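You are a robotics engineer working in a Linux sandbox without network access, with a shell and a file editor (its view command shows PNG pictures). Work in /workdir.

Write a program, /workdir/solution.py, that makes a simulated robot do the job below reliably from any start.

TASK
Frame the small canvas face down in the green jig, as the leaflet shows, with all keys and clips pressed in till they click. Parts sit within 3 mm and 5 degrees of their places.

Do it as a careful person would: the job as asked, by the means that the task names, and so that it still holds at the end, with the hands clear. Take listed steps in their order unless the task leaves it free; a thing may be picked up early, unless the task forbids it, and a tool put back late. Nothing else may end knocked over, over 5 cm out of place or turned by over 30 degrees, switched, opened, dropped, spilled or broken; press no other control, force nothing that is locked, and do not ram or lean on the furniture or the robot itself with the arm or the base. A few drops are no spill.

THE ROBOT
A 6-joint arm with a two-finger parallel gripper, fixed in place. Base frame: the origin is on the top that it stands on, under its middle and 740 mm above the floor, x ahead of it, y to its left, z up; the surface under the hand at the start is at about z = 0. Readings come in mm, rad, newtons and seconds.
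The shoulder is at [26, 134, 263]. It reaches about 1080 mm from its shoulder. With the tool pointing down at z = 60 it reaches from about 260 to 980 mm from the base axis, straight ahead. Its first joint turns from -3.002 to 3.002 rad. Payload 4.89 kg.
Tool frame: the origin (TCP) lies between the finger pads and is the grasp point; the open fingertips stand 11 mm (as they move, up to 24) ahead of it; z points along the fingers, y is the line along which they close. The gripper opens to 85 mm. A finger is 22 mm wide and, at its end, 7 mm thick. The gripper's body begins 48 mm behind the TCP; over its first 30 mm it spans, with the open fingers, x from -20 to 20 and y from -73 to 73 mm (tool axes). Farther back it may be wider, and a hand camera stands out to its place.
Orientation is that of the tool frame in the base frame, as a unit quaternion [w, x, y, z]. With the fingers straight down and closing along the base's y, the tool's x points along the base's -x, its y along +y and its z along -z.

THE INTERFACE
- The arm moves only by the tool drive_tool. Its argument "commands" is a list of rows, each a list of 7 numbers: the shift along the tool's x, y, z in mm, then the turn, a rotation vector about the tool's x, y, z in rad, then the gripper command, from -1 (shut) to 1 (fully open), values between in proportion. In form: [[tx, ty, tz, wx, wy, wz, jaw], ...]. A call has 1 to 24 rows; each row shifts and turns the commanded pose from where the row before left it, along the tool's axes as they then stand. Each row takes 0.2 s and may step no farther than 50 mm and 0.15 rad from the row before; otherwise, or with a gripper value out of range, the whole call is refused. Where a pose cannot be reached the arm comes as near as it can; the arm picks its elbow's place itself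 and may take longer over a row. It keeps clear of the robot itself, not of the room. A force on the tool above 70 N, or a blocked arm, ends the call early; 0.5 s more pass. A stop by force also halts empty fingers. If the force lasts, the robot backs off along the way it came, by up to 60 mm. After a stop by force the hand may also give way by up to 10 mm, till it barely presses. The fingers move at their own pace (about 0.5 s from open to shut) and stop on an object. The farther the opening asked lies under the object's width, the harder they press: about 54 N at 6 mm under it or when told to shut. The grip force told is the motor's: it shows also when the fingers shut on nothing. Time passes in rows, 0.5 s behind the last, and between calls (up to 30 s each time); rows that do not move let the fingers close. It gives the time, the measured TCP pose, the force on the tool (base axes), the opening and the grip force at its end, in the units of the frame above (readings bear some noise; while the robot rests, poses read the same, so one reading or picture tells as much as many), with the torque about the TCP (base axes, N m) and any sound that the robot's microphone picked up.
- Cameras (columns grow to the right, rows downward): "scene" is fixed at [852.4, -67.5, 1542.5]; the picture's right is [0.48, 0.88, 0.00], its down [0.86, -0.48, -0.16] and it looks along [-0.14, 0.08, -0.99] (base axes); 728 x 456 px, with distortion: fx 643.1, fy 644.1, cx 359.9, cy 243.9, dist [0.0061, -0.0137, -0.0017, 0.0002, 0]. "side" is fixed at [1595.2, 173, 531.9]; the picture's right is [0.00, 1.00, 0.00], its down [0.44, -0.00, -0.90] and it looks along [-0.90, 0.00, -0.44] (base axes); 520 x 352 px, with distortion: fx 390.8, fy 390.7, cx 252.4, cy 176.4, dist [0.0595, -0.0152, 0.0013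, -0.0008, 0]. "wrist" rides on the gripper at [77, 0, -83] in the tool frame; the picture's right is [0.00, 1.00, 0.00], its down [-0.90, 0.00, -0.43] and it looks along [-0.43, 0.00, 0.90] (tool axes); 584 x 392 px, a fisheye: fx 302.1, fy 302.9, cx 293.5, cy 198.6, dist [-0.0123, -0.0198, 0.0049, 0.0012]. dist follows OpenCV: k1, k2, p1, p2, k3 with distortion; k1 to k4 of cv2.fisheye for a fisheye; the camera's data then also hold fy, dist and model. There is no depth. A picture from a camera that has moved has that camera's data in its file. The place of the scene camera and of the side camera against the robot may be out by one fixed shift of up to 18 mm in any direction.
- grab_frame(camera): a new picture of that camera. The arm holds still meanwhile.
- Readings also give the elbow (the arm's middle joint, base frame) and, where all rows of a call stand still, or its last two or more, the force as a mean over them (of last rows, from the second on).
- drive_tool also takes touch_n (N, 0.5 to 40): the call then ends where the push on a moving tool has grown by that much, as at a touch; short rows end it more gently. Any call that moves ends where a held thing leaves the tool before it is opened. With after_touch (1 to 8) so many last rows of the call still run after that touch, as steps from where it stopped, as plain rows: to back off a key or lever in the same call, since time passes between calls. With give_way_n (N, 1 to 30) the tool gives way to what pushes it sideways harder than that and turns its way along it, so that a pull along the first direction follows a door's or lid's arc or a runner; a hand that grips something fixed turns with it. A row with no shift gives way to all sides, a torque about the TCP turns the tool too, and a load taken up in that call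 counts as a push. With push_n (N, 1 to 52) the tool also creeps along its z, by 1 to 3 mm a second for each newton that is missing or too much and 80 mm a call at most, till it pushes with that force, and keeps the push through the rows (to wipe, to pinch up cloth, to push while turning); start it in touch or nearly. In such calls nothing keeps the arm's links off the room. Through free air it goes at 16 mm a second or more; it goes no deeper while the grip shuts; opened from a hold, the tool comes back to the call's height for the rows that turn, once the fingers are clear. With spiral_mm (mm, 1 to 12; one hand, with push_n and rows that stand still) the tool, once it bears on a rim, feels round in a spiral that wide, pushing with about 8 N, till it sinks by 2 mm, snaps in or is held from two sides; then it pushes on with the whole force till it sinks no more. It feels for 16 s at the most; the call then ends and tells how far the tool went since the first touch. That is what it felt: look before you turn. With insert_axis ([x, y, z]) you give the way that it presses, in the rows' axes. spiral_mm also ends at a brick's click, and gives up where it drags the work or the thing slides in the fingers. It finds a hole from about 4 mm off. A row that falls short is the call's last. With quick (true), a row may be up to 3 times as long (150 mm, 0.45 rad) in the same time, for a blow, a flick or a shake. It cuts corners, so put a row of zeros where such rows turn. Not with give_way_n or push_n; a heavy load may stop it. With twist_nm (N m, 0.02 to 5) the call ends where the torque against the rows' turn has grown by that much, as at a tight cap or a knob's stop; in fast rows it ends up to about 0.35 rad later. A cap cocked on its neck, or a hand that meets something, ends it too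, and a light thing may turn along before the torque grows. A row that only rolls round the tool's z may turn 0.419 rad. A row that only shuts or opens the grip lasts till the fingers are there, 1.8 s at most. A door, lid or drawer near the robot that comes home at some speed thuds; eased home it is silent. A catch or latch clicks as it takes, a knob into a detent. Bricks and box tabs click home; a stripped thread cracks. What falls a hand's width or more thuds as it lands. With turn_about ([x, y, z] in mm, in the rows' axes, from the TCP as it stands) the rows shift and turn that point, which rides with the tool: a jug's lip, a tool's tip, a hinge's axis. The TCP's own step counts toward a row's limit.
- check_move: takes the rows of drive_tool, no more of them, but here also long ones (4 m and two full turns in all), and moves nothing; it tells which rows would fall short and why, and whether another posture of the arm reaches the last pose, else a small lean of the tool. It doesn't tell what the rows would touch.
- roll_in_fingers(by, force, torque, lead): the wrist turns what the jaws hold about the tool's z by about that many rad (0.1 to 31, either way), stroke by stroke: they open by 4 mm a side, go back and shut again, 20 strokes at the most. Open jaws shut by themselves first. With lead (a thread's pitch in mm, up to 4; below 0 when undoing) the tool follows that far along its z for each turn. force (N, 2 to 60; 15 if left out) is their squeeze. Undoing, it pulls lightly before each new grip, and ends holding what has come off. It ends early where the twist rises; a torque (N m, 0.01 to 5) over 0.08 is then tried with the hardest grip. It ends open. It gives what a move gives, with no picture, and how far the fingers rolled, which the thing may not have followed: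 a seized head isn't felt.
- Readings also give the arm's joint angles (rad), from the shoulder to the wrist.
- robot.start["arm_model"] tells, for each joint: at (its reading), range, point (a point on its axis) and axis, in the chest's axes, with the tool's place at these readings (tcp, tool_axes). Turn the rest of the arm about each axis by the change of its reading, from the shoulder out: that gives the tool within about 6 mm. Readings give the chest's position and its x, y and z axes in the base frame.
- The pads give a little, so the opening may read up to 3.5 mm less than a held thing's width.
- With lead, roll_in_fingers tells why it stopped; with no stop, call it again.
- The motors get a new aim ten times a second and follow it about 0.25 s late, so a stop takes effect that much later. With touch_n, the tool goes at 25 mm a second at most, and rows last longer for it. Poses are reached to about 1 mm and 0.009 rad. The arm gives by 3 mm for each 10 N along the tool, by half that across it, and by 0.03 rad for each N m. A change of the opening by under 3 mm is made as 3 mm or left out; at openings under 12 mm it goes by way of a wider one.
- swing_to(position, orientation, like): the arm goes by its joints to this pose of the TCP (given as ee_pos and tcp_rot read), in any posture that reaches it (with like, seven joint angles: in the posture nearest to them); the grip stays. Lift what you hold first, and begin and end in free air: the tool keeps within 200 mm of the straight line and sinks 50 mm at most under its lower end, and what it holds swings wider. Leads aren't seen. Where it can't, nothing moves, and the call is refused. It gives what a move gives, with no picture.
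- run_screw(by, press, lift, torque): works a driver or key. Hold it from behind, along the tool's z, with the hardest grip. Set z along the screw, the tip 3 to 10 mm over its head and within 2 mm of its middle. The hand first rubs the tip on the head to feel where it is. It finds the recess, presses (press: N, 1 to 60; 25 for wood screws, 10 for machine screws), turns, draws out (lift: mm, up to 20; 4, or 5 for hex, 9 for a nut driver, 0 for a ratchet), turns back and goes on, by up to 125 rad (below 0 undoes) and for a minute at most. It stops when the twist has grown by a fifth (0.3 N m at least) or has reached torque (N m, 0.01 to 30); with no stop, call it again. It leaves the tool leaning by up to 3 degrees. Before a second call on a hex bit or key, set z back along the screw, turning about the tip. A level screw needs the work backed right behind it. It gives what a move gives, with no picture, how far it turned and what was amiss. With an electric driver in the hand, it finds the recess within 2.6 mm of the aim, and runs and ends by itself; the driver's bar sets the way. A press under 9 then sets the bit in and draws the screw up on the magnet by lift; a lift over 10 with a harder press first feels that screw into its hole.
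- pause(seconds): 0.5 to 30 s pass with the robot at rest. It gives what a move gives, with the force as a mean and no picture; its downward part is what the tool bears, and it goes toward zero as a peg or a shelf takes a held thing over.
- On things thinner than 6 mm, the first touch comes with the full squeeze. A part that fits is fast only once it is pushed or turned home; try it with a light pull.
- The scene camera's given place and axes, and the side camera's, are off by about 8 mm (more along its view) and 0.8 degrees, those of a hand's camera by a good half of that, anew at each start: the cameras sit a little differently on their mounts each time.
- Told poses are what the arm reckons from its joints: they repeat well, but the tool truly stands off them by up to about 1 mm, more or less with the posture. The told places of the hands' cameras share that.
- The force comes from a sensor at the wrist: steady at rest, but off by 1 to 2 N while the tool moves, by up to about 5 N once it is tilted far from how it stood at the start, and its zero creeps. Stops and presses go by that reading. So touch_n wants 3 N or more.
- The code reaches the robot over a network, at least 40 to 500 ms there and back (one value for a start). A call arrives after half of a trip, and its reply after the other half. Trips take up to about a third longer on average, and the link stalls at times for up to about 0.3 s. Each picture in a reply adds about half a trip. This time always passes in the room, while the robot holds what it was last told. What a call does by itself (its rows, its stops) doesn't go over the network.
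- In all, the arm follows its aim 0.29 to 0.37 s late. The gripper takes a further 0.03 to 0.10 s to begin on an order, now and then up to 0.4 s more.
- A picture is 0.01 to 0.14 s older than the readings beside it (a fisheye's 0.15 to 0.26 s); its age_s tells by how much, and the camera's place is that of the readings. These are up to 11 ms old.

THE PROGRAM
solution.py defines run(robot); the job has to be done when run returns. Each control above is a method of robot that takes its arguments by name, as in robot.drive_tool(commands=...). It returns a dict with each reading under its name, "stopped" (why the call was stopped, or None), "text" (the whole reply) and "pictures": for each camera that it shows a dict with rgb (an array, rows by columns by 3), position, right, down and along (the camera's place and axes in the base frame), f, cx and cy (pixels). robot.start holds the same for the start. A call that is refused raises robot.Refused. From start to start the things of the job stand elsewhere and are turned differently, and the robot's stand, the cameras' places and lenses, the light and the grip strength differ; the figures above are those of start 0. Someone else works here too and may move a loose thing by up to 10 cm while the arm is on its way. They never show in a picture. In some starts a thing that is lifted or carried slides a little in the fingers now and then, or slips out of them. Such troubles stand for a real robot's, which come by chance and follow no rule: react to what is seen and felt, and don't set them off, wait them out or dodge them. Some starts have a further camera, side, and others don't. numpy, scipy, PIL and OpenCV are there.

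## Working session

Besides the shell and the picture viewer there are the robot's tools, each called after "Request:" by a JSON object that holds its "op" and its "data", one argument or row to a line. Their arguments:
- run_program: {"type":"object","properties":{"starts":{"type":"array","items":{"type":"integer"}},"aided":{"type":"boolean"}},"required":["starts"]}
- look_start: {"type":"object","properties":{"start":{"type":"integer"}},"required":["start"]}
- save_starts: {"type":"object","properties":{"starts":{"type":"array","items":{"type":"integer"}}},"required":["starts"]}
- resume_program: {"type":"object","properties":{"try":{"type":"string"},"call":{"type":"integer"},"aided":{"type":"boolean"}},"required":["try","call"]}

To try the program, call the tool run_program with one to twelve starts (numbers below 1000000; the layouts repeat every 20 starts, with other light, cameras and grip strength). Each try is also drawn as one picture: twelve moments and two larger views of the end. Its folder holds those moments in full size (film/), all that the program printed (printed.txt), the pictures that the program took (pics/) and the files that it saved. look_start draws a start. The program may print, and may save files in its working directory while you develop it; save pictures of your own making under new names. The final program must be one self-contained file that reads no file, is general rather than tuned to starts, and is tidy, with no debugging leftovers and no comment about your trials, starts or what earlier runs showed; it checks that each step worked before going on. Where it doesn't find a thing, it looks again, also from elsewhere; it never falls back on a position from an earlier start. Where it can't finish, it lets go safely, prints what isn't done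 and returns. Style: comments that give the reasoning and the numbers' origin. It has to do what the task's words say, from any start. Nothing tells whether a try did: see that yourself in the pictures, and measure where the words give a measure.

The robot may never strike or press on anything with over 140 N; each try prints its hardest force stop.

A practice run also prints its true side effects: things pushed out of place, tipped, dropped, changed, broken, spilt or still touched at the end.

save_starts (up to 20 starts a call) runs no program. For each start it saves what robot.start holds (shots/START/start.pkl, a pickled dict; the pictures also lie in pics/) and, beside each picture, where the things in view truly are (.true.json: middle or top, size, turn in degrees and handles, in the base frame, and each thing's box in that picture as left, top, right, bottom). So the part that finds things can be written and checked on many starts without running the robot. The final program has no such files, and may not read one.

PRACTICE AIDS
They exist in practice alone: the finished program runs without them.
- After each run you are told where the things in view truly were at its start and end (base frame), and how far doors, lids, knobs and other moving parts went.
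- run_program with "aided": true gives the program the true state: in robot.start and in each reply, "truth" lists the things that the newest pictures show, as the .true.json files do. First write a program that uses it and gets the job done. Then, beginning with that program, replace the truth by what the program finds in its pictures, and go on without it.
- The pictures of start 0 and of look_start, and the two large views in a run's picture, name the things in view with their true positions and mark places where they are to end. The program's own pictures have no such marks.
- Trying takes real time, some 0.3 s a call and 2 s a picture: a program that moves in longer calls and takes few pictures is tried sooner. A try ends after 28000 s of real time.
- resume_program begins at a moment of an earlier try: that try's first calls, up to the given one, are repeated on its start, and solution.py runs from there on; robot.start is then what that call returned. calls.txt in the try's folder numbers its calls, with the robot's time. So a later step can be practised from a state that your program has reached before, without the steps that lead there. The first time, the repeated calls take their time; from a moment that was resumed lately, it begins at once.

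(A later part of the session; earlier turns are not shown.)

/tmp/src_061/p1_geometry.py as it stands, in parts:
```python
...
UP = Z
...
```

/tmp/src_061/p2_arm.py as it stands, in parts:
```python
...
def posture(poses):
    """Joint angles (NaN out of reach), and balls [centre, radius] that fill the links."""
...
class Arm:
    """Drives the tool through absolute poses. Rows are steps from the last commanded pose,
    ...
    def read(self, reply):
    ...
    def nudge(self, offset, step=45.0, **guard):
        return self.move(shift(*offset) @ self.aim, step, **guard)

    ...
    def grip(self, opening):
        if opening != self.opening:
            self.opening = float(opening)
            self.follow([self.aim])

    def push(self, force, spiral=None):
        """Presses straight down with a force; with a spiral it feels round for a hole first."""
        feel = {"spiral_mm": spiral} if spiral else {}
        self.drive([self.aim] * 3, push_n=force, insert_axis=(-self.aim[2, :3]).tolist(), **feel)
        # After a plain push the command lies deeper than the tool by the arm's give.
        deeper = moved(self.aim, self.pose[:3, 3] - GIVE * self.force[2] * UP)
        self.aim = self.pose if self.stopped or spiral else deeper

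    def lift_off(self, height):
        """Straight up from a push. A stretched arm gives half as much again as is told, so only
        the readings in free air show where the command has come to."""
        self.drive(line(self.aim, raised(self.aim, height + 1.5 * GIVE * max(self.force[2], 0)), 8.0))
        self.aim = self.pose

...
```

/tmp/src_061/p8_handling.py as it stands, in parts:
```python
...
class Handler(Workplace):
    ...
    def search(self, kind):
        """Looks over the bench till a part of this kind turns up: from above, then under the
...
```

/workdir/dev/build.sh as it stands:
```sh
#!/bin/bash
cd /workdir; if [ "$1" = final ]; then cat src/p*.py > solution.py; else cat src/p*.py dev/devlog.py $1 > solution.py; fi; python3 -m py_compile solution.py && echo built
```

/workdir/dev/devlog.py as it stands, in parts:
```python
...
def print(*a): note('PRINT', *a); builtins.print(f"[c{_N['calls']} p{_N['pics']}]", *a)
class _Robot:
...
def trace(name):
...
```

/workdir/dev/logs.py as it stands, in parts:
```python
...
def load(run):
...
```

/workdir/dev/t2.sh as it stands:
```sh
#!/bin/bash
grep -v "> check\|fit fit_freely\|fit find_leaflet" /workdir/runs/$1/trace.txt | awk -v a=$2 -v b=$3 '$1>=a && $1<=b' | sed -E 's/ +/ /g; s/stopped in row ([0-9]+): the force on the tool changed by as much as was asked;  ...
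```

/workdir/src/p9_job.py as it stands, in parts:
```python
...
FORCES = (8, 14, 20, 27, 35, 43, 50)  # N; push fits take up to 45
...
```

Request:
{"op": "run_program", "data": {
  "starts": [128,129,131,132,133,134,135,136,137,138,140,207]
}}

```text
start 128: the program ran to its end; ended at 1607 s after 1066 calls; force stops 0; side effects: none; picture: runs/061_start128/film.png
truly, at the start (base frame, mm): long frame moulding middle [458.0, -78.0, 12.0], turned 139.0 degrees; short frame moulding middle [324.0, -170.0, 12.0], turned 135.0 degrees; long frame moulding middle [373.0, -101.0, 12.0], turned -47.0 degrees; short frame moulding middle [258.0, -190.0, 12.0], turned 135.0 degrees; small canvas middle [949.0, 349.0, 9.0], turned -134.0 degrees; dovetail key middle [564.0, 381.0, 8.0], turned -139.0 degrees; canvas clip middle [840.0, 450.0, 7.0], turned -178.0 degrees; dovetail key middle [848.0, 92.0, 8.0], turned 33.0 degrees; canvas clip middle [568.0, 531.0, 7.0], turned 95.0 degrees; dovetail key middle [852.0, 221.0, 8.0], turned -155.0 degrees; canvas clip middle [699.0, 353.0, 7.0], turned -19.0 degrees; dovetail key middle [870.0, 568.0, 8.0], turned 118.0 degrees; canvas clip middle [636.0, 612.0, 7.0], turned -162.0 degrees; leaflet middle [315.0, 259.0, 133.0], turned 49.0 degrees; proof sheet middle [35.0, 672.0, 160.0], its own corners [[215.0, 703.0, 160.0], [66.0, 851.0, 160.0], [-144.0, 641.0, 160.0], [5.0, 493.0, 160.0]], 100% lying open
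truly, at the end (base frame, mm): long frame moulding middle [524.0, 184.0, 24.0], turned -135.0 degrees; short frame moulding middle [693.0, 205.0, 24.0], turned 135.0 degrees; long frame moulding middle [672.0, 36.0, 24.0], turned 45.0 degrees; short frame moulding middle [503.0, 15.0, 24.0], turned -45.0 degrees; small canvas middle [598.0, 110.0, 27.0], turned -135.0 degrees; dovetail key middle [772.0, 131.0, 28.0], turned 45.0 degrees; canvas clip middle [530.0, 178.0, 37.0], turned -136.0 degrees; dovetail key middle [577.0, -63.0, 28.0], turned -45.0 degrees; canvas clip middle [666.0, 42.0, 37.0], turned 44.0 degrees; dovetail key middle [619.0, 284.0, 28.0], turned 135.0 degrees; canvas clip middle [509.0, 21.0, 37.0], turned -45.0 degrees; dovetail key middle [424.0, 89.0, 28.0], turned 44.0 degrees; canvas clip middle [687.0, 199.0, 37.0], turned 134.0 degrees; leaflet middle [314.0, 261.0, 133.0], turned 49.0 degrees
trying again: stopped in row 5: the held thing left the tool; the commanded pose is now the measured one
trying again: stopped in row 8: the held thing left the tool; the commanded pose is now the measured one
trying again: stopped in row 5: the held thing left the tool; the commanded pose is now the measured one
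trying again: a clip was not where it had been
the canvas is framed

start 129: the program ran to its end; ended at 1591 s after 968 calls; force stops 0; side effects: none; picture: runs/061_start129/film.png
truly, at the start (base frame, mm): long frame moulding middle [323.0, 272.0, 12.0], turned -10.0 degrees; short frame moulding middle [352.0, 109.0, 12.0], turned 180.0 degrees; long frame moulding middle [377.0, 184.0, 12.0], turned 2.0 degrees; short frame moulding middle [393.0, 43.0, 12.0], turned 4.0 degrees; small canvas middle [465.0, 872.0, 9.0], turned -89.0 degrees; dovetail key middle [291.0, 965.0, 8.0], turned 119.0 degrees; canvas clip middle [176.0, 461.0, 7.0], turned 30.0 degrees; dovetail key middle [234.0, 748.0, 8.0], turned 12.0 degrees; canvas clip middle [-17.0, 777.0, 7.0], turned 113.0 degrees; dovetail key middle [290.0, 804.0, 8.0], turned 73.0 degrees; canvas clip middle [71.0, 694.0, 7.0], turned 67.0 degrees; dovetail key middle [277.0, 900.0, 8.0], turned -75.0 degrees; canvas clip middle [98.0, 755.0, 7.0], turned -10.0 degrees
truly, at the end (base frame, mm): long frame moulding middle [450.0, 499.0, 24.0], turned 90.0 degrees; short frame moulding middle [346.0, 634.0, 24.0], turned -180.0 degrees; long frame moulding middle [241.0, 499.0, 24.0], turned -90.0 degrees; short frame moulding middle [345.0, 365.0, 24.0], turned 0.0 degrees; small canvas middle [344.0, 500.0, 27.0], turned -90.0 degrees; dovetail key middle [237.0, 361.0, 28.0], turned 90.0 degrees; canvas clip middle [345.0, 625.0, 37.0], turned 179.0 degrees; dovetail key middle [238.0, 637.0, 28.0], turned 0.0 degrees; canvas clip middle [345.0, 374.0, 37.0], turned 0.0 degrees; dovetail key middle [453.0, 362.0, 28.0], turned 0.0 degrees; canvas clip middle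 [441.0, 499.0, 37.0], turned 90.0 degrees; dovetail key middle [454.0, 637.0, 28.0], turned -90.0 degrees; canvas clip middle [249.0, 499.0, 37.0], turned -90.0 degrees; leaflet middle [2.0, 429.0, 133.0], turned 96.0 degrees
trying again: stopped in row 20: the held thing left the tool; the commanded pose is now the measured one
trying again: a clip was not where it had been
trying again: a clip was not where it had been
the canvas is framed

start 131: the program ran to its end; ended at 1273 s after 875 calls; force stops 0; side effects: none; picture: runs/061_start131/film.png
truly, at the start (base frame, mm): long frame moulding middle [417.0, -68.0, 12.0], turned 134.0 degrees; short frame moulding middle [292.0, -150.0, 12.0], turned 133.0 degrees; long frame moulding middle [347.0, -105.0, 12.0], turned -47.0 degrees; short frame moulding middle [233.0, -231.0, 12.0], turned -44.0 degrees; small canvas middle [957.0, 357.0, 9.0], turned -120.0 degrees; dovetail key middle [711.0, 364.0, 8.0], turned 14.0 degrees; canvas clip middle [572.0, 399.0, 7.0], turned -41.0 degrees; dovetail key middle [645.0, 614.0, 8.0], turned 153.0 degrees; canvas clip middle [493.0, 313.0, 7.0], turned -96.0 degrees; dovetail key middle [594.0, 604.0, 8.0], turned -130.0 degrees; canvas clip middle [774.0, 289.0, 7.0], turned -143.0 degrees; dovetail key middle [826.0, 204.0, 8.0], turned 83.0 degrees; canvas clip middle [823.0, 483.0, 7.0], turned 37.0 degrees; proof sheet middle [35.0, 672.0, 160.0], its own corners [[215.0, 703.0, 160.0], [66.0, 851.0, 160.0], [-144.0, 641.0, 160.0], [5.0, 493.0, 160.0]], 100% lying open; leaflet middle [300.0, 320.0, 133.0], turned 45.0 degrees
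truly, at the end (base frame, mm): long frame moulding middle [523.0, 184.0, 24.0], turned -135.0 degrees; short frame moulding middle [692.0, 205.0, 24.0], turned 135.0 degrees; long frame moulding middle [671.0, 36.0, 24.0], turned 45.0 degrees; short frame moulding middle [503.0, 15.0, 24.0], turned -45.0 degrees; small canvas middle [597.0, 110.0, 27.0], turned -135.0 degrees; dovetail key middle [423.0, 89.0, 28.0], turned 45.0 degrees; canvas clip middle [686.0, 199.0, 37.0], turned 137.0 degrees; dovetail key middle [771.0, 131.0, 28.0], turned -135.0 degrees; canvas clip middle [665.0, 42.0, 37.0], turned 44.0 degrees; dovetail key middle [618.0, 284.0, 28.0], turned 135.0 degrees; canvas clip middle [529.0, 178.0, 37.0], turned -135.0 degrees; dovetail key middle [576.0, -64.0, 28.0], turned -44.0 degrees; canvas clip middle [509.0, 21.0, 37.0], turned -46.0 degrees; leaflet middle [299.0, 322.0, 133.0], turned 45.0 degrees; clip holder middle [728.0, 488.0, 8.0], turned 45.0 degrees
the canvas is framed

start 132: the program ran to its end; ended at 1449 s after 892 calls; force stops 0; side effects: none; picture: runs/061_start132/film.png
truly, at the start (base frame, mm): long frame moulding middle [350.0, 161.0, 12.0], turned 179.0 degrees; short frame moulding middle [391.0, 12.0, 12.0], turned -179.0 degrees; long frame moulding middle [321.0, 94.0, 12.0], turned 2.0 degrees; short frame moulding middle [418.0, -68.0, 12.0], turned -1.0 degrees; small canvas middle [425.0, 749.0, 9.0], turned 90.0 degrees; dovetail key middle [275.0, 779.0, 8.0], turned -113.0 degrees; canvas clip middle [127.0, 443.0, 7.0], turned 154.0 degrees; dovetail key middle [266.0, 670.0, 8.0], turned -61.0 degrees; canvas clip middle [58.0, 892.0, 7.0], turned 76.0 degrees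; dovetail key middle [93.0, 716.0, 8.0], turned 96.0 degrees; canvas clip middle [267.0, 586.0, 9.0], turned 70.0 degrees; dovetail key middle [121.0, 561.0, 8.0], turned -149.0 degrees; canvas clip middle [26.0, 685.0, 7.0], turned 128.0 degrees
truly, at the end (base frame, mm): long frame moulding middle [240.0, 400.0, 24.0], turned -90.0 degrees; short frame moulding middle [345.0, 535.0, 24.0], turned 180.0 degrees; long frame moulding middle [450.0, 400.0, 24.0], turned 90.0 degrees; short frame moulding middle [345.0, 265.0, 24.0], turned 0.0 degrees; small canvas middle [345.0, 400.0, 27.0], turned 90.0 degrees; dovetail key middle [237.0, 262.0, 28.0], turned -90.0 degrees; canvas clip middle [441.0, 401.0, 37.0], turned 89.0 degrees; dovetail key middle [453.0, 538.0, 28.0], turned -90.0 degrees; canvas clip middle [345.0, 526.0, 37.0], turned -180.0 degrees; dovetail key middle [453.0, 262.0, 28.0], turned 0.0 degrees; canvas clip middle [345.0, 274.0, 37.0], turned -1.0 degrees; dovetail key middle [237.0, 538.0, 28.0], turned -180.0 degrees; canvas clip middle [249.0, 400.0, 37.0], turned -90.0 degrees; leaflet middle [-16.0, 410.0, 133.0], turned 90.0 degrees; clip holder middle [170.0, 760.0, 8.0], turned 90.0 degrees
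trying again: a long moulding was not where it had been
trying again: a long moulding was not where it had been
the canvas is framed

start 133: the program ran to its end; ended at 1467 s after 987 calls; force stops 0; side effects: none; picture: runs/061_start133/film.png
truly, at the start (base frame, mm): long frame moulding middle [462.0, -79.0, 12.0], turned 131.0 degrees; short frame moulding middle [351.0, -198.0, 12.0], turned 132.0 degrees; long frame moulding middle [398.0, -130.0, 12.0], turned -45.0 degrees; short frame moulding middle [271.0, -259.0, 12.0], turned 130.0 degrees; small canvas middle [867.0, 304.0, 9.0], turned -42.0 degrees; dovetail key middle [686.0, 369.0, 8.0], turned 55.0 degrees; canvas clip middle [636.0, 651.0, 7.0], turned 11.0 degrees; dovetail key middle [666.0, 535.0, 8.0], turned 84.0 degrees; canvas clip middle [559.0, 305.0, 7.0], turned -41.0 degrees; dovetail key middle [970.0, 490.0, 8.0], turned 59.0 degrees; canvas clip middle [613.0, 479.0, 7.0], turned -46.0 degrees; dovetail key middle [879.0, 529.0, 8.0], turned 126.0 degrees; canvas clip middle [599.0, 350.0, 7.0], turned -172.0 degrees; leaflet middle [373.0, 331.0, 133.0], turned 46.0 degrees
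truly, at the end (base frame, mm): long frame moulding middle [524.0, 184.0, 24.0], turned -135.0 degrees; short frame moulding middle [693.0, 205.0, 24.0], turned 135.0 degrees; long frame moulding middle [671.0, 35.0, 24.0], turned 45.0 degrees; short frame moulding middle [502.0, 14.0, 24.0], turned -45.0 degrees; small canvas middle [596.0, 109.0, 27.0], turned -135.0 degrees; dovetail key middle [576.0, -65.0, 28.0], turned -45.0 degrees; canvas clip middle [508.0, 20.0, 37.0], turned -44.0 degrees; dovetail key middle [619.0, 284.0, 28.0], turned -46.0 degrees; canvas clip middle [530.0, 178.0, 37.0], turned -134.0 degrees; dovetail key middle [424.0, 89.0, 28.0], turned 45.0 degrees; canvas clip middle [665.0, 42.0, 37.0], turned 44.0 degrees; dovetail key middle [771.0, 131.0, 28.0], turned 45.0 degrees; canvas clip middle [687.0, 199.0, 37.0], turned 134.0 degrees; leaflet middle [373.0, 331.0, 133.0], turned 46.0 degrees
trying again: a key was not where it had been
the canvas is framed

start 134: the program ran to its end; ended at 1141 s after 827 calls; force stops 0; side effects: none; picture: runs/061_start134/film.png
truly, at the start (base frame, mm): long frame moulding middle [337.0, 269.0, 12.0], turned 176.0 degrees; short frame moulding middle [335.0, 104.0, 12.0], turned 180.0 degrees; long frame moulding middle [335.0, 167.0, 12.0], turned -1.0 degrees; short frame moulding middle [405.0, 23.0, 12.0], turned -11.0 degrees; small canvas middle [386.0, 933.0, 9.0], turned -1.0 degrees; dovetail key middle [177.0, 670.0, 8.0], turned -50.0 degrees; canvas clip middle [267.0, 789.0, 7.0], turned 78.0 degrees; dovetail key middle [35.0, 739.0, 8.0], turned -170.0 degrees; canvas clip middle [97.0, 861.0, 7.0], turned 154.0 degrees; dovetail key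 middle [128.0, 707.0, 8.0], turned 149.0 degrees; canvas clip middle [211.0, 740.0, 7.0], turned -101.0 degrees; dovetail key middle [429.0, 765.0, 8.0], turned 89.0 degrees; canvas clip middle [139.0, 555.0, 7.0], turned 61.0 degrees; leaflet middle [-4.0, 480.0, 133.0], turned 91.0 degrees
truly, at the end (base frame, mm): long frame moulding middle [240.0, 501.0, 24.0], turned -90.0 degrees; short frame moulding middle [345.0, 366.0, 24.0], turned 0.0 degrees; long frame moulding middle [450.0, 500.0, 24.0], turned 90.0 degrees; short frame moulding middle [345.0, 635.0, 24.0], turned 180.0 degrees; small canvas middle [344.0, 501.0, 27.0], turned -90.0 degrees; dovetail key middle [453.0, 638.0, 28.0], turned 91.0 degrees; canvas clip middle [346.0, 375.0, 37.0], turned -2.0 degrees; dovetail key middle [237.0, 363.0, 28.0], turned -90.0 degrees; canvas clip middle [345.0, 626.0, 37.0], turned 180.0 degrees; dovetail key middle [237.0, 638.0, 28.0], turned 180.0 degrees; canvas clip middle [249.0, 501.0, 37.0], turned -90.0 degrees; dovetail key middle [453.0, 362.0, 28.0], turned -1.0 degrees; canvas clip middle [441.0, 500.0, 37.0], turned 90.0 degrees; leaflet middle [-4.0, 480.0, 133.0], turned 91.0 degrees; clip holder middle [170.0, 860.0, 8.0], turned 90.0 degrees
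the canvas is framed

start 135: the program ran to its end; ended at 1539 s after 1027 calls; force stops 0; side effects: none; picture: runs/061_start135/film.png
truly, at the start (base frame, mm): long frame moulding middle [397.0, -14.0, 12.0], turned 129.0 degrees; short frame moulding middle [335.0, -175.0, 12.0], turned 127.0 degrees; long frame moulding middle [404.0, -133.0, 12.0], turned -46.0 degrees; short frame moulding middle [259.0, -264.0, 12.0], turned -28.0 degrees; small canvas middle [913.0, 327.0, 9.0], turned 39.0 degrees; dovetail key middle [809.0, 464.0, 8.0], turned 96.0 degrees; canvas clip middle [569.0, 348.0, 7.0], turned -99.0 degrees; dovetail key middle [879.0, 576.0, 8.0], turned 123.0 degrees; canvas clip middle [789.0, 221.0, 7.0], turned -120.0 degrees; dovetail key middle [850.0, 144.0, 8.0], turned -17.0 degrees; canvas clip middle [581.0, 575.0, 7.0], turned -160.0 degrees; dovetail key middle [585.0, 451.0, 8.0], turned -129.0 degrees; canvas clip middle [502.0, 301.0, 7.0], turned 24.0 degrees; leaflet middle [298.0, 316.0, 133.0], turned 45.0 degrees
truly, at the end (base frame, mm): long frame moulding middle [524.0, 184.0, 24.0], turned -135.0 degrees; short frame moulding middle [693.0, 205.0, 24.0], turned 135.0 degrees; long frame moulding middle [672.0, 35.0, 24.0], turned 45.0 degrees; short frame moulding middle [503.0, 14.0, 24.0], turned -45.0 degrees; small canvas middle [597.0, 109.0, 27.0], turned -135.0 degrees; dovetail key middle [772.0, 131.0, 28.0], turned 46.0 degrees; canvas clip middle [687.0, 199.0, 37.0], turned 135.0 degrees; dovetail key middle [424.0, 88.0, 28.0], turned 45.0 degrees; canvas clip middle [666.0, 42.0, 37.0], turned 43.0 degrees; dovetail key middle [576.0, -65.0, 28.0], turned -45.0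 degrees; canvas clip middle [529.0, 178.0, 37.0], turned -135.0 degrees; dovetail key middle [619.0, 284.0, 28.0], turned 135.0 degrees; canvas clip middle [509.0, 20.0, 37.0], turned -44.0 degrees; leaflet middle [298.0, 317.0, 133.0], turned 45.0 degrees; clip holder middle [728.0, 488.0, 8.0], turned 45.0 degrees
trying again: stopped in row 1: the held thing left the tool; the commanded pose is now the measured one
trying again: what seemed to be a clip does not look like one
the canvas is framed

start 136: the program ran to its end; ended at 1344 s after 979 calls; force stops 1, the hardest at 70 N; side effects: none; picture: runs/061_start136/film.png
truly, at the start (base frame, mm): long frame moulding middle [372.0, 155.0, 12.0], turned -4.0 degrees; short frame moulding middle [353.0, 11.0, 12.0], turned -176.0 degrees; long frame moulding middle [334.0, 80.0, 12.0], turned 0.0 degrees; short frame moulding middle [369.0, -111.0, 12.0], turned 4.0 degrees; small canvas middle [426.0, 773.0, 9.0], turned 96.0 degrees; dovetail key middle [129.0, 453.0, 8.0], turned -39.0 degrees; canvas clip middle [127.0, 622.0, 7.0], turned 47.0 degrees; dovetail key middle [280.0, 619.0, 8.0], turned -26.0 degrees; canvas clip middle [376.0, 586.0, 9.0], turned 70.0 degrees; dovetail key middle [128.0, 935.0, 8.0], turned 0.0 degrees; canvas clip middle [36.0, 673.0, 7.0], turned -63.0 degrees; dovetail key middle [107.0, 891.0, 8.0], turned 6.0 degrees; canvas clip middle [257.0, 737.0, 7.0], turned 13.0 degrees
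truly, at the end (base frame, mm): long frame moulding middle [450.0, 400.0, 24.0], turned 90.0 degrees; short frame moulding middle [346.0, 265.0, 24.0], turned 0.0 degrees; long frame moulding middle [241.0, 400.0, 24.0], turned -90.0 degrees; short frame moulding middle [346.0, 535.0, 24.0], turned 180.0 degrees; small canvas middle [345.0, 399.0, 27.0], turned 90.0 degrees; dovetail key middle [454.0, 262.0, 28.0], turned -1.0 degrees; canvas clip middle [346.0, 526.0, 37.0], turned -180.0 degrees; dovetail key middle [238.0, 538.0, 28.0], turned 0.0 degrees; canvas clip middle [345.0, 274.0, 37.0], turned 1.0 degrees; dovetail key middle [238.0, 262.0, 29.0], turned 89.0 degrees; canvas clip middle [250.0, 400.0, 37.0], turned -90.0 degrees; dovetail key middle [453.0, 538.0, 28.0], turned 90.0 degrees; canvas clip middle [442.0, 401.0, 37.0], turned 88.0 degrees; leaflet middle [-21.0, 407.0, 133.0], turned 90.0 degrees; clip holder middle [170.0, 760.0, 8.0], turned 90.0 degrees
trying again: stopped in row 12: the held thing left the tool; the commanded pose is now the measured one
trying again: a key was not where it had been
trying again: a key was not where it had been
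trying again: stopped in row 6: the held thing left the tool; the commanded pose is now the measured one
trying again: stopped in row 7: the held thing left the tool; the commanded pose is now the measured one
the canvas is framed

start 137: the program ran to its end; ended at 1513 s after 1085 calls; force stops 0; side effects: none; picture: runs/061_start137/film.png
truly, at the start (base frame, mm): long frame moulding middle [399.0, -10.0, 12.0], turned 128.0 degrees; short frame moulding middle [321.0, -163.0, 12.0], turned 141.0 degrees; long frame moulding middle [292.0, -23.0, 12.0], turned -44.0 degrees; short frame moulding middle [241.0, -222.0, 12.0], turned -54.0 degrees; small canvas middle [927.0, 317.0, 9.0], turned 46.0 degrees; dovetail key middle [859.0, 562.0, 8.0], turned 133.0 degrees; canvas clip middle [847.0, 468.0, 7.0], turned -16.0 degrees; dovetail key middle [518.0, 317.0, 8.0], turned -118.0 degrees; canvas clip middle [726.0, 337.0, 7.0], turned -110.0 degrees; dovetail key middle [905.0, 594.0, 8.0], turned 166.0 degrees; canvas clip middle [606.0, 497.0, 7.0], turned -175.0 degrees; dovetail key middle [595.0, 394.0, 8.0], turned -48.0 degrees; canvas clip middle [718.0, 617.0, 7.0], turned 172.0 degrees
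truly, at the end (base frame, mm): long frame moulding middle [524.0, 184.0, 24.0], turned -135.0 degrees; short frame moulding middle [692.0, 205.0, 24.0], turned 135.0 degrees; long frame moulding middle [672.0, 36.0, 24.0], turned 45.0 degrees; short frame moulding middle [503.0, 15.0, 24.0], turned -45.0 degrees; small canvas middle [598.0, 111.0, 27.0], turned 45.0 degrees; dovetail key middle [772.0, 132.0, 28.0], turned 45.0 degrees; canvas clip middle [509.0, 21.0, 37.0], turned -45.0 degrees; dovetail key middle [577.0, -64.0, 28.0], turned 136.0 degrees; canvas clip middle [666.0, 42.0, 37.0], turned 45.0 degrees; dovetail key middle [424.0, 89.0, 28.0], turned -135.0 degrees; canvas clip middle [530.0, 178.0, 37.0], turned -136.0 degrees; dovetail key middle [619.0, 284.0, 28.0], turned -45.0 degrees; canvas clip middle [686.0, 199.0, 37.0], turned 135.0 degrees; leaflet middle [320.0, 325.0, 133.0], turned 42.0 degrees; clip holder middle [728.0, 488.0, 8.0], turned 45.0 degrees
trying again: stopped in row 5: the held thing left the tool; the commanded pose is now the measured one
trying again: stopped in row 7: the held thing left the tool; the commanded pose is now the measured one
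the canvas is framed

start 138: the program ran to its end; ended at 1448 s after 992 calls; force stops 0; side effects: none; picture: runs/061_start138/film.png
truly, at the start (base frame, mm): long frame moulding middle [369.0, -65.0, 12.0], turned 127.0 degrees; short frame moulding middle [263.0, -192.0, 12.0], turned 133.0 degrees; long frame moulding middle [344.0, -169.0, 12.0], turned -44.0 degrees; short frame moulding middle [238.0, -271.0, 12.0], turned -50.0 degrees; small canvas middle [840.0, 291.0, 9.0], turned -124.0 degrees; dovetail key middle [518.0, 257.0, 8.0], turned 93.0 degrees; canvas clip middle [904.0, 519.0, 7.0], turned -160.0 degrees; dovetail key middle [525.0, 456.0, 8.0], turned -113.0 degrees; canvas clip middle [507.0, 311.0, 7.0], turned -35.0 degrees; dovetail key middle [646.0, 319.0, 8.0], turned 116.0 degrees; canvas clip middle [947.0, 466.0, 7.0], turned -106.0 degrees; dovetail key middle [486.0, 397.0, 8.0], turned 169.0 degrees; canvas clip middle [706.0, 610.0, 7.0], turned 21.0 degrees; proof sheet middle [0.0, 636.0, 160.0], its own corners [[179.0, 667.0, 160.0], [31.0, 816.0, 160.0], [-179.0, 606.0, 160.0], [-31.0, 457.0, 160.0]], 100% lying open; leaflet middle [309.0, 259.0, 133.0], turned 47.0 degrees
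truly, at the end (base frame, mm): long frame moulding middle [488.0, 148.0, 24.0], turned -135.0 degrees; short frame moulding middle [468.0, -20.0, 24.0], turned -45.0 degrees; long frame moulding middle [637.0, 0.0, 24.0], turned 45.0 degrees; short frame moulding middle [658.0, 170.0, 24.0], turned 135.0 degrees; small canvas middle [561.0, 75.0, 27.0], turned -135.0 degrees; dovetail key middle [542.0, -99.0, 28.0], turned -45.0 degrees; canvas clip middle [652.0, 164.0, 37.0], turned 135.0 degrees; dovetail key middle [388.0, 53.0, 28.0], turned -135.0 degrees; canvas clip middle [494.0, 142.0, 37.0], turned -135.0 degrees; dovetail key middle [737.0, 96.0, 28.0], turned 45.0 degrees; canvas clip middle [631.0, 7.0, 37.0], turned 44.0 degrees; dovetail key middle [584.0, 248.0, 28.0], turned 135.0 degrees; canvas clip middle [473.0, -14.0, 37.0], turned -43.0 degrees; leaflet middle [307.0, 261.0, 133.0], turned 46.0 degrees; clip holder middle [693.0, 453.0, 8.0], turned 45.0 degrees
the canvas is framed

start 140: the simulator could not run this start; take another

start 207: the program ran to its end; ended at 1154 s after 784 calls; force stops 0; side effects: none; picture: runs/061_start207/film.png
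truly, at the start (base frame, mm): long frame moulding middle [356.0, 168.0, 12.0], turned -173.0 degrees; short frame moulding middle [339.0, -2.0, 12.0], turned 179.0 degrees; long frame moulding middle [378.0, 75.0, 12.0], turned -5.0 degrees; short frame moulding middle [379.0, -104.0, 12.0], turned -16.0 degrees; small canvas middle [400.0, 809.0, 9.0], turned 91.0 degrees; dovetail key middle [477.0, 635.0, 8.0], turned -69.0 degrees; canvas clip middle [149.0, 414.0, 7.0], turned -80.0 degrees; dovetail key middle [279.0, 799.0, 8.0], turned 97.0 degrees; canvas clip middle [53.0, 695.0, 7.0], turned -40.0 degrees; dovetail key middle [153.0, 566.0, 8.0], turned -16.0 degrees; canvas clip middle [173.0, 744.0, 17.0], turned 74.0 degrees; dovetail key middle [209.0, 833.0, 8.0], turned -75.0 degrees; canvas clip middle [292.0, 618.0, 7.0], turned -93.0 degrees
truly, at the end (base frame, mm): long frame moulding middle [241.0, 401.0, 24.0], turned -90.0 degrees; short frame moulding middle [346.0, 266.0, 24.0], turned 0.0 degrees; long frame moulding middle [450.0, 401.0, 24.0], turned 90.0 degrees; short frame moulding middle [346.0, 535.0, 24.0], turned -180.0 degrees; small canvas middle [345.0, 400.0, 27.0], turned 90.0 degrees; dovetail key middle [454.0, 263.0, 28.0], turned 179.0 degrees; canvas clip middle [442.0, 400.0, 37.0], turned 92.0 degrees; dovetail key middle [453.0, 539.0, 28.0], turned 91.0 degrees; canvas clip middle [346.0, 275.0, 37.0], turned 0.0 degrees; dovetail key middle [238.0, 538.0, 28.0], turned 0.0 degrees; canvas clip middle [250.0, 400.0, 37.0], turned -91.0 degrees; dovetail key middle [238.0, 263.0, 28.0], turned -90.0 degrees; canvas clip middle [346.0, 526.0, 37.0], turned -179.0 degrees; leaflet middle [-14.0, 417.0, 133.0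], turned 89.0 degrees; clip holder middle [153.0, 748.0, 8.0], turned 90.0 degrees
the canvas is framed
```

```bash
cd /workdir; python3 - <<'EOF'
import glob,json,os,numpy as np
fs=sorted(glob.glob('runs/061_start136/pics/*_wrist.json'),key=lambda f:int(os.path.basename(f).split('_')[0]))
for f in fs:
    d=json.load(open(f)); p=np.array(d['position']); a=np.array(d['along']); 
    if np.hypot(p[0]-238,p[1]-262)<130 and p[2]<260: print(os.path.basename(f), p.round(), a.round(2))
EOF
cat dev/resume.py
```

```text
021_wrist.json [344. 205. 253.] [-0.    0.73 -0.68]
153_wrist.json [293. 156. 141.] [ 0.43 -0.03 -0.9 ]
263_wrist.json [243. 256. 161.] [ 0.43 -0.   -0.9 ]
608_wrist.json [182. 207. 178.] [ 0.31  0.3  -0.9 ]
637_wrist.json [236. 260. 196.] [ 0.11 -0.07 -0.99]
733_wrist.json [308. 359. 176.] [-0.66  0.38 -0.65]
989_wrist.json [346. 263. 186.] [ 0.11 -0.07 -0.99]
1008_wrist.json [345. 264. 186.] [-0.    0.12 -0.99]

def restore(robot, run, call):
    L = []
    with open(f'/workdir/runs/{run}/log.pkl', 'rb') as fh:
        while True:
            try: L.append(pickle.load(fh))
            except EOFError: break
    e = [x for x in L if x['call'] <= call][-1]
    f = Framer(_Robot(robot)); KIND = {k.name: k for k in COUNT}
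    f.jig, f.leaflet, f.mount, f.gain, f.frame, f.leaflet_home, f.doubt = e['jig'], e['leaflet'], e['mount'], e['balance'], e['frame'], e['home'], 4.0
    for name, pose, placed, match in e['things']:
        t = Thing(KIND[name], pose, match, None); t.placed = placed; f.things.append(t)
        if placed:
            seat = min((s for s in f.seats if s.kind is t.kind), key=lambda s: distance(f.jig @ s.pose, pose)); seat.part, seat.done = t, True
    if e['held']:
        f.arm.opening = 0.0; f.grasp = e['held'][1]; f.held_width = f.arm.width; f.release = 26
        f.held = Thing(KIND[e['held'][0]], np.eye(4), 1, None); f.held.pose = f.source = f.held_pose
    return f
```

```bash
cd /workdir; sed -n '606,638p' runs/061_start136/calls.txt | awk '{printf "%s %s %s; ", $1,$2,substr($4,1,5)}'; echo; python3 - <<'EOF'
import glob,re
# all presses on keys that had a force stop, or ended with no click
for f in sorted(glob.glob('/workdir/runs/0[4-6]*/trace.txt')):
    L=open(f).read().split('\n')
    for i,l in enumerate(L):
        if 'passed its limit' in l or re.search(r' = False -?\d\.\d+  F',l): print(f[14:-10], re.sub(' +',' ',l)[:60], re.sub(' +',' ',l)[-45:] if 'limit' in l else '')
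EOF
```

```text
606 847.9 drive; 607 848.9 drive; 608 849.8 drive; 609 850.9 drive; 610 851.0 check; 611 852.8 drive; 612 854.0 drive; 613 855.5 drive; 614 855.6 check; 615 858.3 drive; 616 860.1 drive; 617 860.1 grab_; 618 863.3 check; 619 865.8 drive; 620 866.7 drive; 621 866.8 grab_; 622 870.7 check; 623 873.5 drive; 624 874.4 drive; 625 874.5 grab_; 626 878.5 drive; 627 878.6 check; 628 880.9 drive; 629 881.8 drive; 630 881.9 grab_; 631 882.9 drive; 632 884.1 drive; 633 885.0 drive; 634 885.9 drive; 635 886.8 drive; 636 889.0 drive; 637 890.1 drive; 638 891.0 drive; 
048_start58  728 997 p79 > stopped in row 3: the force on the tool passe  (the readi [388.4 54.1 60.1] [-4.8 2.2 19.8]
048_start67  773 1187 p76 = False -0.400 F [-0.7 -0.3 -1.1] M [ 0.04 -0. 
050_start73  600 901 p62 > snap stopped in row 2: the force on the tool   (the readi [423. 89.3 59.6] [-0.1 -0.2 -0.3]
050_start79  497 751 p53 = False -0.100 F [ 0.1 -0.8 0.6] M [ 0.12 0.01  
050_start82  640 1017 p63 = False -1.230 F [ 0.7 0. -0.3] M [-0.02 0.13  
055_start84  611 975 p62 = False -0.200 F [-0.1 0.3 0.3] M [-0.05 -0.03  
055_start87  563 782 p65 > stopped in row 3: the force on the tool passe (the readi [238.4 260.6 60.3] [ 0.3 0.2 -1. ]
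055_start87  571 792 p65 > snap stopped in row 3: the force on the tool  (the readi [234.5 259.3 60.7] [ 0.1 0.2 -0.3]
056_start103  591 847 p60 = False -0.200 F [ 0.4 -0.3 0.1] M [ 0.07 0.05  
060_start187  463 655 p47 > snap stopped in row 3: the force on the tool  N (the readi [237. 261.7 60. ] [-1.3 -1. 5.9]
```

```bash
cd /workdir; python3 - <<'EOF'
import glob,os
fs=sorted(int(os.path.basename(f).split('_')[0]) for f in glob.glob('runs/061_start136/pics/*_wrist.json'))[1:]
C=[l.split() for l in open('runs/061_start136/calls.txt')]
g=[int(c[0]) for c in C if c[3].startswith('grab')]
print(len(fs),len(g)); m=dict(zip(fs,g)); a,b=m[608],m[637]; print(a,b)
print('; '.join(f"{c[0]} {c[1]} {c[3][:5]}" for c in C[a-1:b+1]))
EOF
for x in "048_start67 773" "050_start79 497" "050_start82 640" "055_start84 611" "056_start103 591"; do set -- $x; bash dev/t2.sh $1 $(($2-16)) $(($2+6)) 90 | grep -v "sink\|fit"; echo; done
```

```text
98 98
556 584
556 778.3 grab_; 557 779.5 drive; 558 780.4 drive; 559 781.3 drive; 560 782.3 drive; 561 783.2 drive; 562 785.6 drive; 563 787.6 drive; 564 791.5 drive; 565 793.4 drive; 566 794.7 drive; 567 795.9 drive; 568 796.0 check; 569 799.5 drive; 570 800.4 drive; 571 802.7 drive; 572 804.1 drive; 573 805.4 drive; 574 806.7 drive; 575 808.0 drive; 576 809.3 drive; 577 810.6 drive; 578 812.0 drive; 579 813.9 drive; 580 815.4 drive; 581 815.7 check; 582 817.2 drive; 583 818.1 drive; 584 818.2 grab_; 585 818.4 check
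760 p76 tab 88.0 [1.21 0.36] []
760 p76 press 
773 p76 = False -0.400 F [-0.7 -0.3 -1.1] M [ 0.04 -0.12 -0.03] w 0.0
773 p76 shift_leaflet 
778 p77 slide_leaflet 

497 p53 = False -0.100 F [ 0.1 -0.8 0.6] M [ 0.12 0.01 -0.01] w 0.0
502 p54 fill <seat canvas [0. 0.]>

624 p63 > TOUCH r9 [388.6 52.8 68.7] [ 0.8 -0.9 1.5]
625 p63 = True [-137.8 106.6 39.7]/45.0 F [-4.6 -2.6 2.7] M [-0.01 0.18 -0.04] w 20.0
627 p63 press 
640 p63 = False -1.230 F [ 0.7 0. -0.3] M [-0.02 0.13 -0.02] w 0.0
645 p64 fill <seat canvas [0. 0.]>

611 p62 = False -0.200 F [-0.1 0.3 0.3] M [-0.05 -0.03 0.03] w 0.0
616 p63 fill <seat key [-138. 108.]>

575 p60 > stopped in row 3: it sank and bears again, or is held from two sides; the c [389
575 p60 = True [-138.8 107. 35.9]/44.7 F [-0.71 -0.44 7.56] M [ 0.11 0.16 -0.02] w 20.0
577 p60 press 
591 p60 = False -0.200 F [ 0.4 -0.3 0.1] M [ 0.07 0.05 -0.03] w 0.0
596 p61 fill <seat canvas [0. 0.]>
```

```bash
cd /workdir; cat > /tmp/x2.py <<'EOF'
def run(robot):
    arm = Arm(_Robot(robot)); arm.opening = 0.0
    print(arm.pose.round(2), posture(arm.pose[None])[0], robot.start.get('joint angles'))
    orig = arm.read
    def read(r):
        orig(r); print(r.get('heard'), (r['stopped'] or '')[:150], arm.pose[:3, 3], arm.force, r.get('wrist_force'), arm.moment)
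    arm.read = read
    arm.nudge(-18 * UP, 2.5, touch_n=4)
    for force in FORCES:
        print(force, end=' ') if False else None
        arm.push(force)
    arm.lift_off(20)
    arm.grip(85); arm.nudge(100 * UP); robot.grab_frame(camera='wrist')
EOF
dev/build.sh /tmp/x2.py
```

```text
built
```

Request:
{"op": "resume_program", "data": {
  "try": "061_start136",
  "call": 570
}}

```text
start 136: the program ran to its end; ended at 817 s after 12 calls; force stops 1, the hardest at 70 N; side effects: none; picture: runs/062_start136/film.png
truly, at the start (base frame, mm): long frame moulding middle [372.0, 155.0, 12.0], turned -4.0 degrees; short frame moulding middle [353.0, 11.0, 12.0], turned -176.0 degrees; long frame moulding middle [334.0, 80.0, 12.0], turned 0.0 degrees; short frame moulding middle [369.0, -111.0, 12.0], turned 4.0 degrees; small canvas middle [426.0, 773.0, 9.0], turned 96.0 degrees; dovetail key middle [129.0, 453.0, 8.0], turned -39.0 degrees; canvas clip middle [127.0, 622.0, 7.0], turned 47.0 degrees; dovetail key middle [280.0, 619.0, 8.0], turned -26.0 degrees; canvas clip middle [376.0, 586.0, 9.0], turned 70.0 degrees; dovetail key middle [128.0, 935.0, 8.0], turned 0.0 degrees; canvas clip middle [36.0, 673.0, 7.0], turned -63.0 degrees; dovetail key middle [107.0, 891.0, 8.0], turned 6.0 degrees; canvas clip middle [257.0, 737.0, 7.0], turned 13.0 degrees
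truly, at the end (base frame, mm): long frame moulding middle [450.0, 400.0, 24.0], turned 90.0 degrees; short frame moulding middle [346.0, 266.0, 24.0], turned 0.0 degrees; long frame moulding middle [241.0, 401.0, 24.0], turned -90.0 degrees; short frame moulding middle [345.0, 535.0, 24.0], turned -180.0 degrees; small canvas middle [426.0, 773.0, 9.0], turned 96.0 degrees; dovetail key middle [454.0, 262.0, 28.0], turned -1.0 degrees; canvas clip middle [127.0, 622.0, 7.0], turned 47.0 degrees; dovetail key middle [237.0, 538.0, 28.0], turned 0.0 degrees; canvas clip middle [376.0, 586.0, 9.0], turned 70.0 degrees; dovetail key middle [238.0, 263.0, 28.0], turned 89.0 degrees; canvas clip middle [65.0, 699.0, 7.0], turned -65.0 degrees; dovetail key middle [453.0, 538.0, 28.0], turned 90.0 degrees; canvas clip middle [257.0, 737.0, 7.0], turned 13.0 degrees; leaflet middle [-32.0, 425.0, 133.0], turned 90.0 degrees
[c0 p0] [[ -0.87   0.49  -0.1  235.2 ]
 [  0.5    0.85  -0.18 258.8 ]
 [ -0.    -0.21  -0.98  78.8 ]
 [  0.     0.     0.     1.  ]] [[0.61 0.14 2.53 2.48 1.66 1.14]] [0.607, 0.143, 0.0, 2.527, 2.484, 1.66, 1.138]
[c1 p0] None  [235.7 258.9  61. ] [-0.3 -0.6  1.7] [-0.3, -0.6, 1.7] [ 0.06 -0.07  0.01]
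[c2 p0] None  [235.6 259.   60.4] [-0.79 -1.33  6.47] [-1.5, -1.8, 9.7] [-0.02 -0.03  0.03]
[c3 p0] None  [235.7 258.9  60.1] [-2.01 -2.45 12.32] [-1.9, -2.4, 12.5] [0.01 0.03 0.02]
[c4 p0] None  [235.7 258.9  60. ] [-3.3  -3.16 19.3 ] [-3.6, -3.3, 20.9] [-0.03  0.04  0.01]
[c5 p0] None  [235.7 258.9  60. ] [-4.54 -4.04 25.93] [-4.8, -4.1, 27.5] [-0.06  0.08  0.02]
[c6 p0] None  [235.7 258.9  60. ] [-3.6  -4.9  32.23] [-3.2, -5.0, 33.6] [-0.06  0.07  0.  ]
[c7 p0] None  [235.7 258.9  60. ] [-6.02 -5.98 41.18] [-4.4, -5.9, 40.3] [-0.08  0.09  0.01]
[c8 p0] None  [235.7 258.9  60. ] [-5.69 -6.91 48.43] [-6.0, -7.0, 50.1] [-0.13  0.12  0.03]
[c9 p0] snap  [235.1 259.2  86.1] [-0.5 -0.7 -0.9] [-0.5, -0.7, -0.9] [ 0.09 -0.08 -0.02]
[c10 p0] None  [235.2 259.2  86. ] [-0.2  -0.54 -0.75] [-0.2, -0.5, -1.1] [ 0.06 -0.03 -0.02]
[c11 p0] None  [235.2 259.3 186.9] [-0.5 -0.3 -0.7] [-0.5, -0.3, -0.7] [ 0.03 -0.06  0.02]
```

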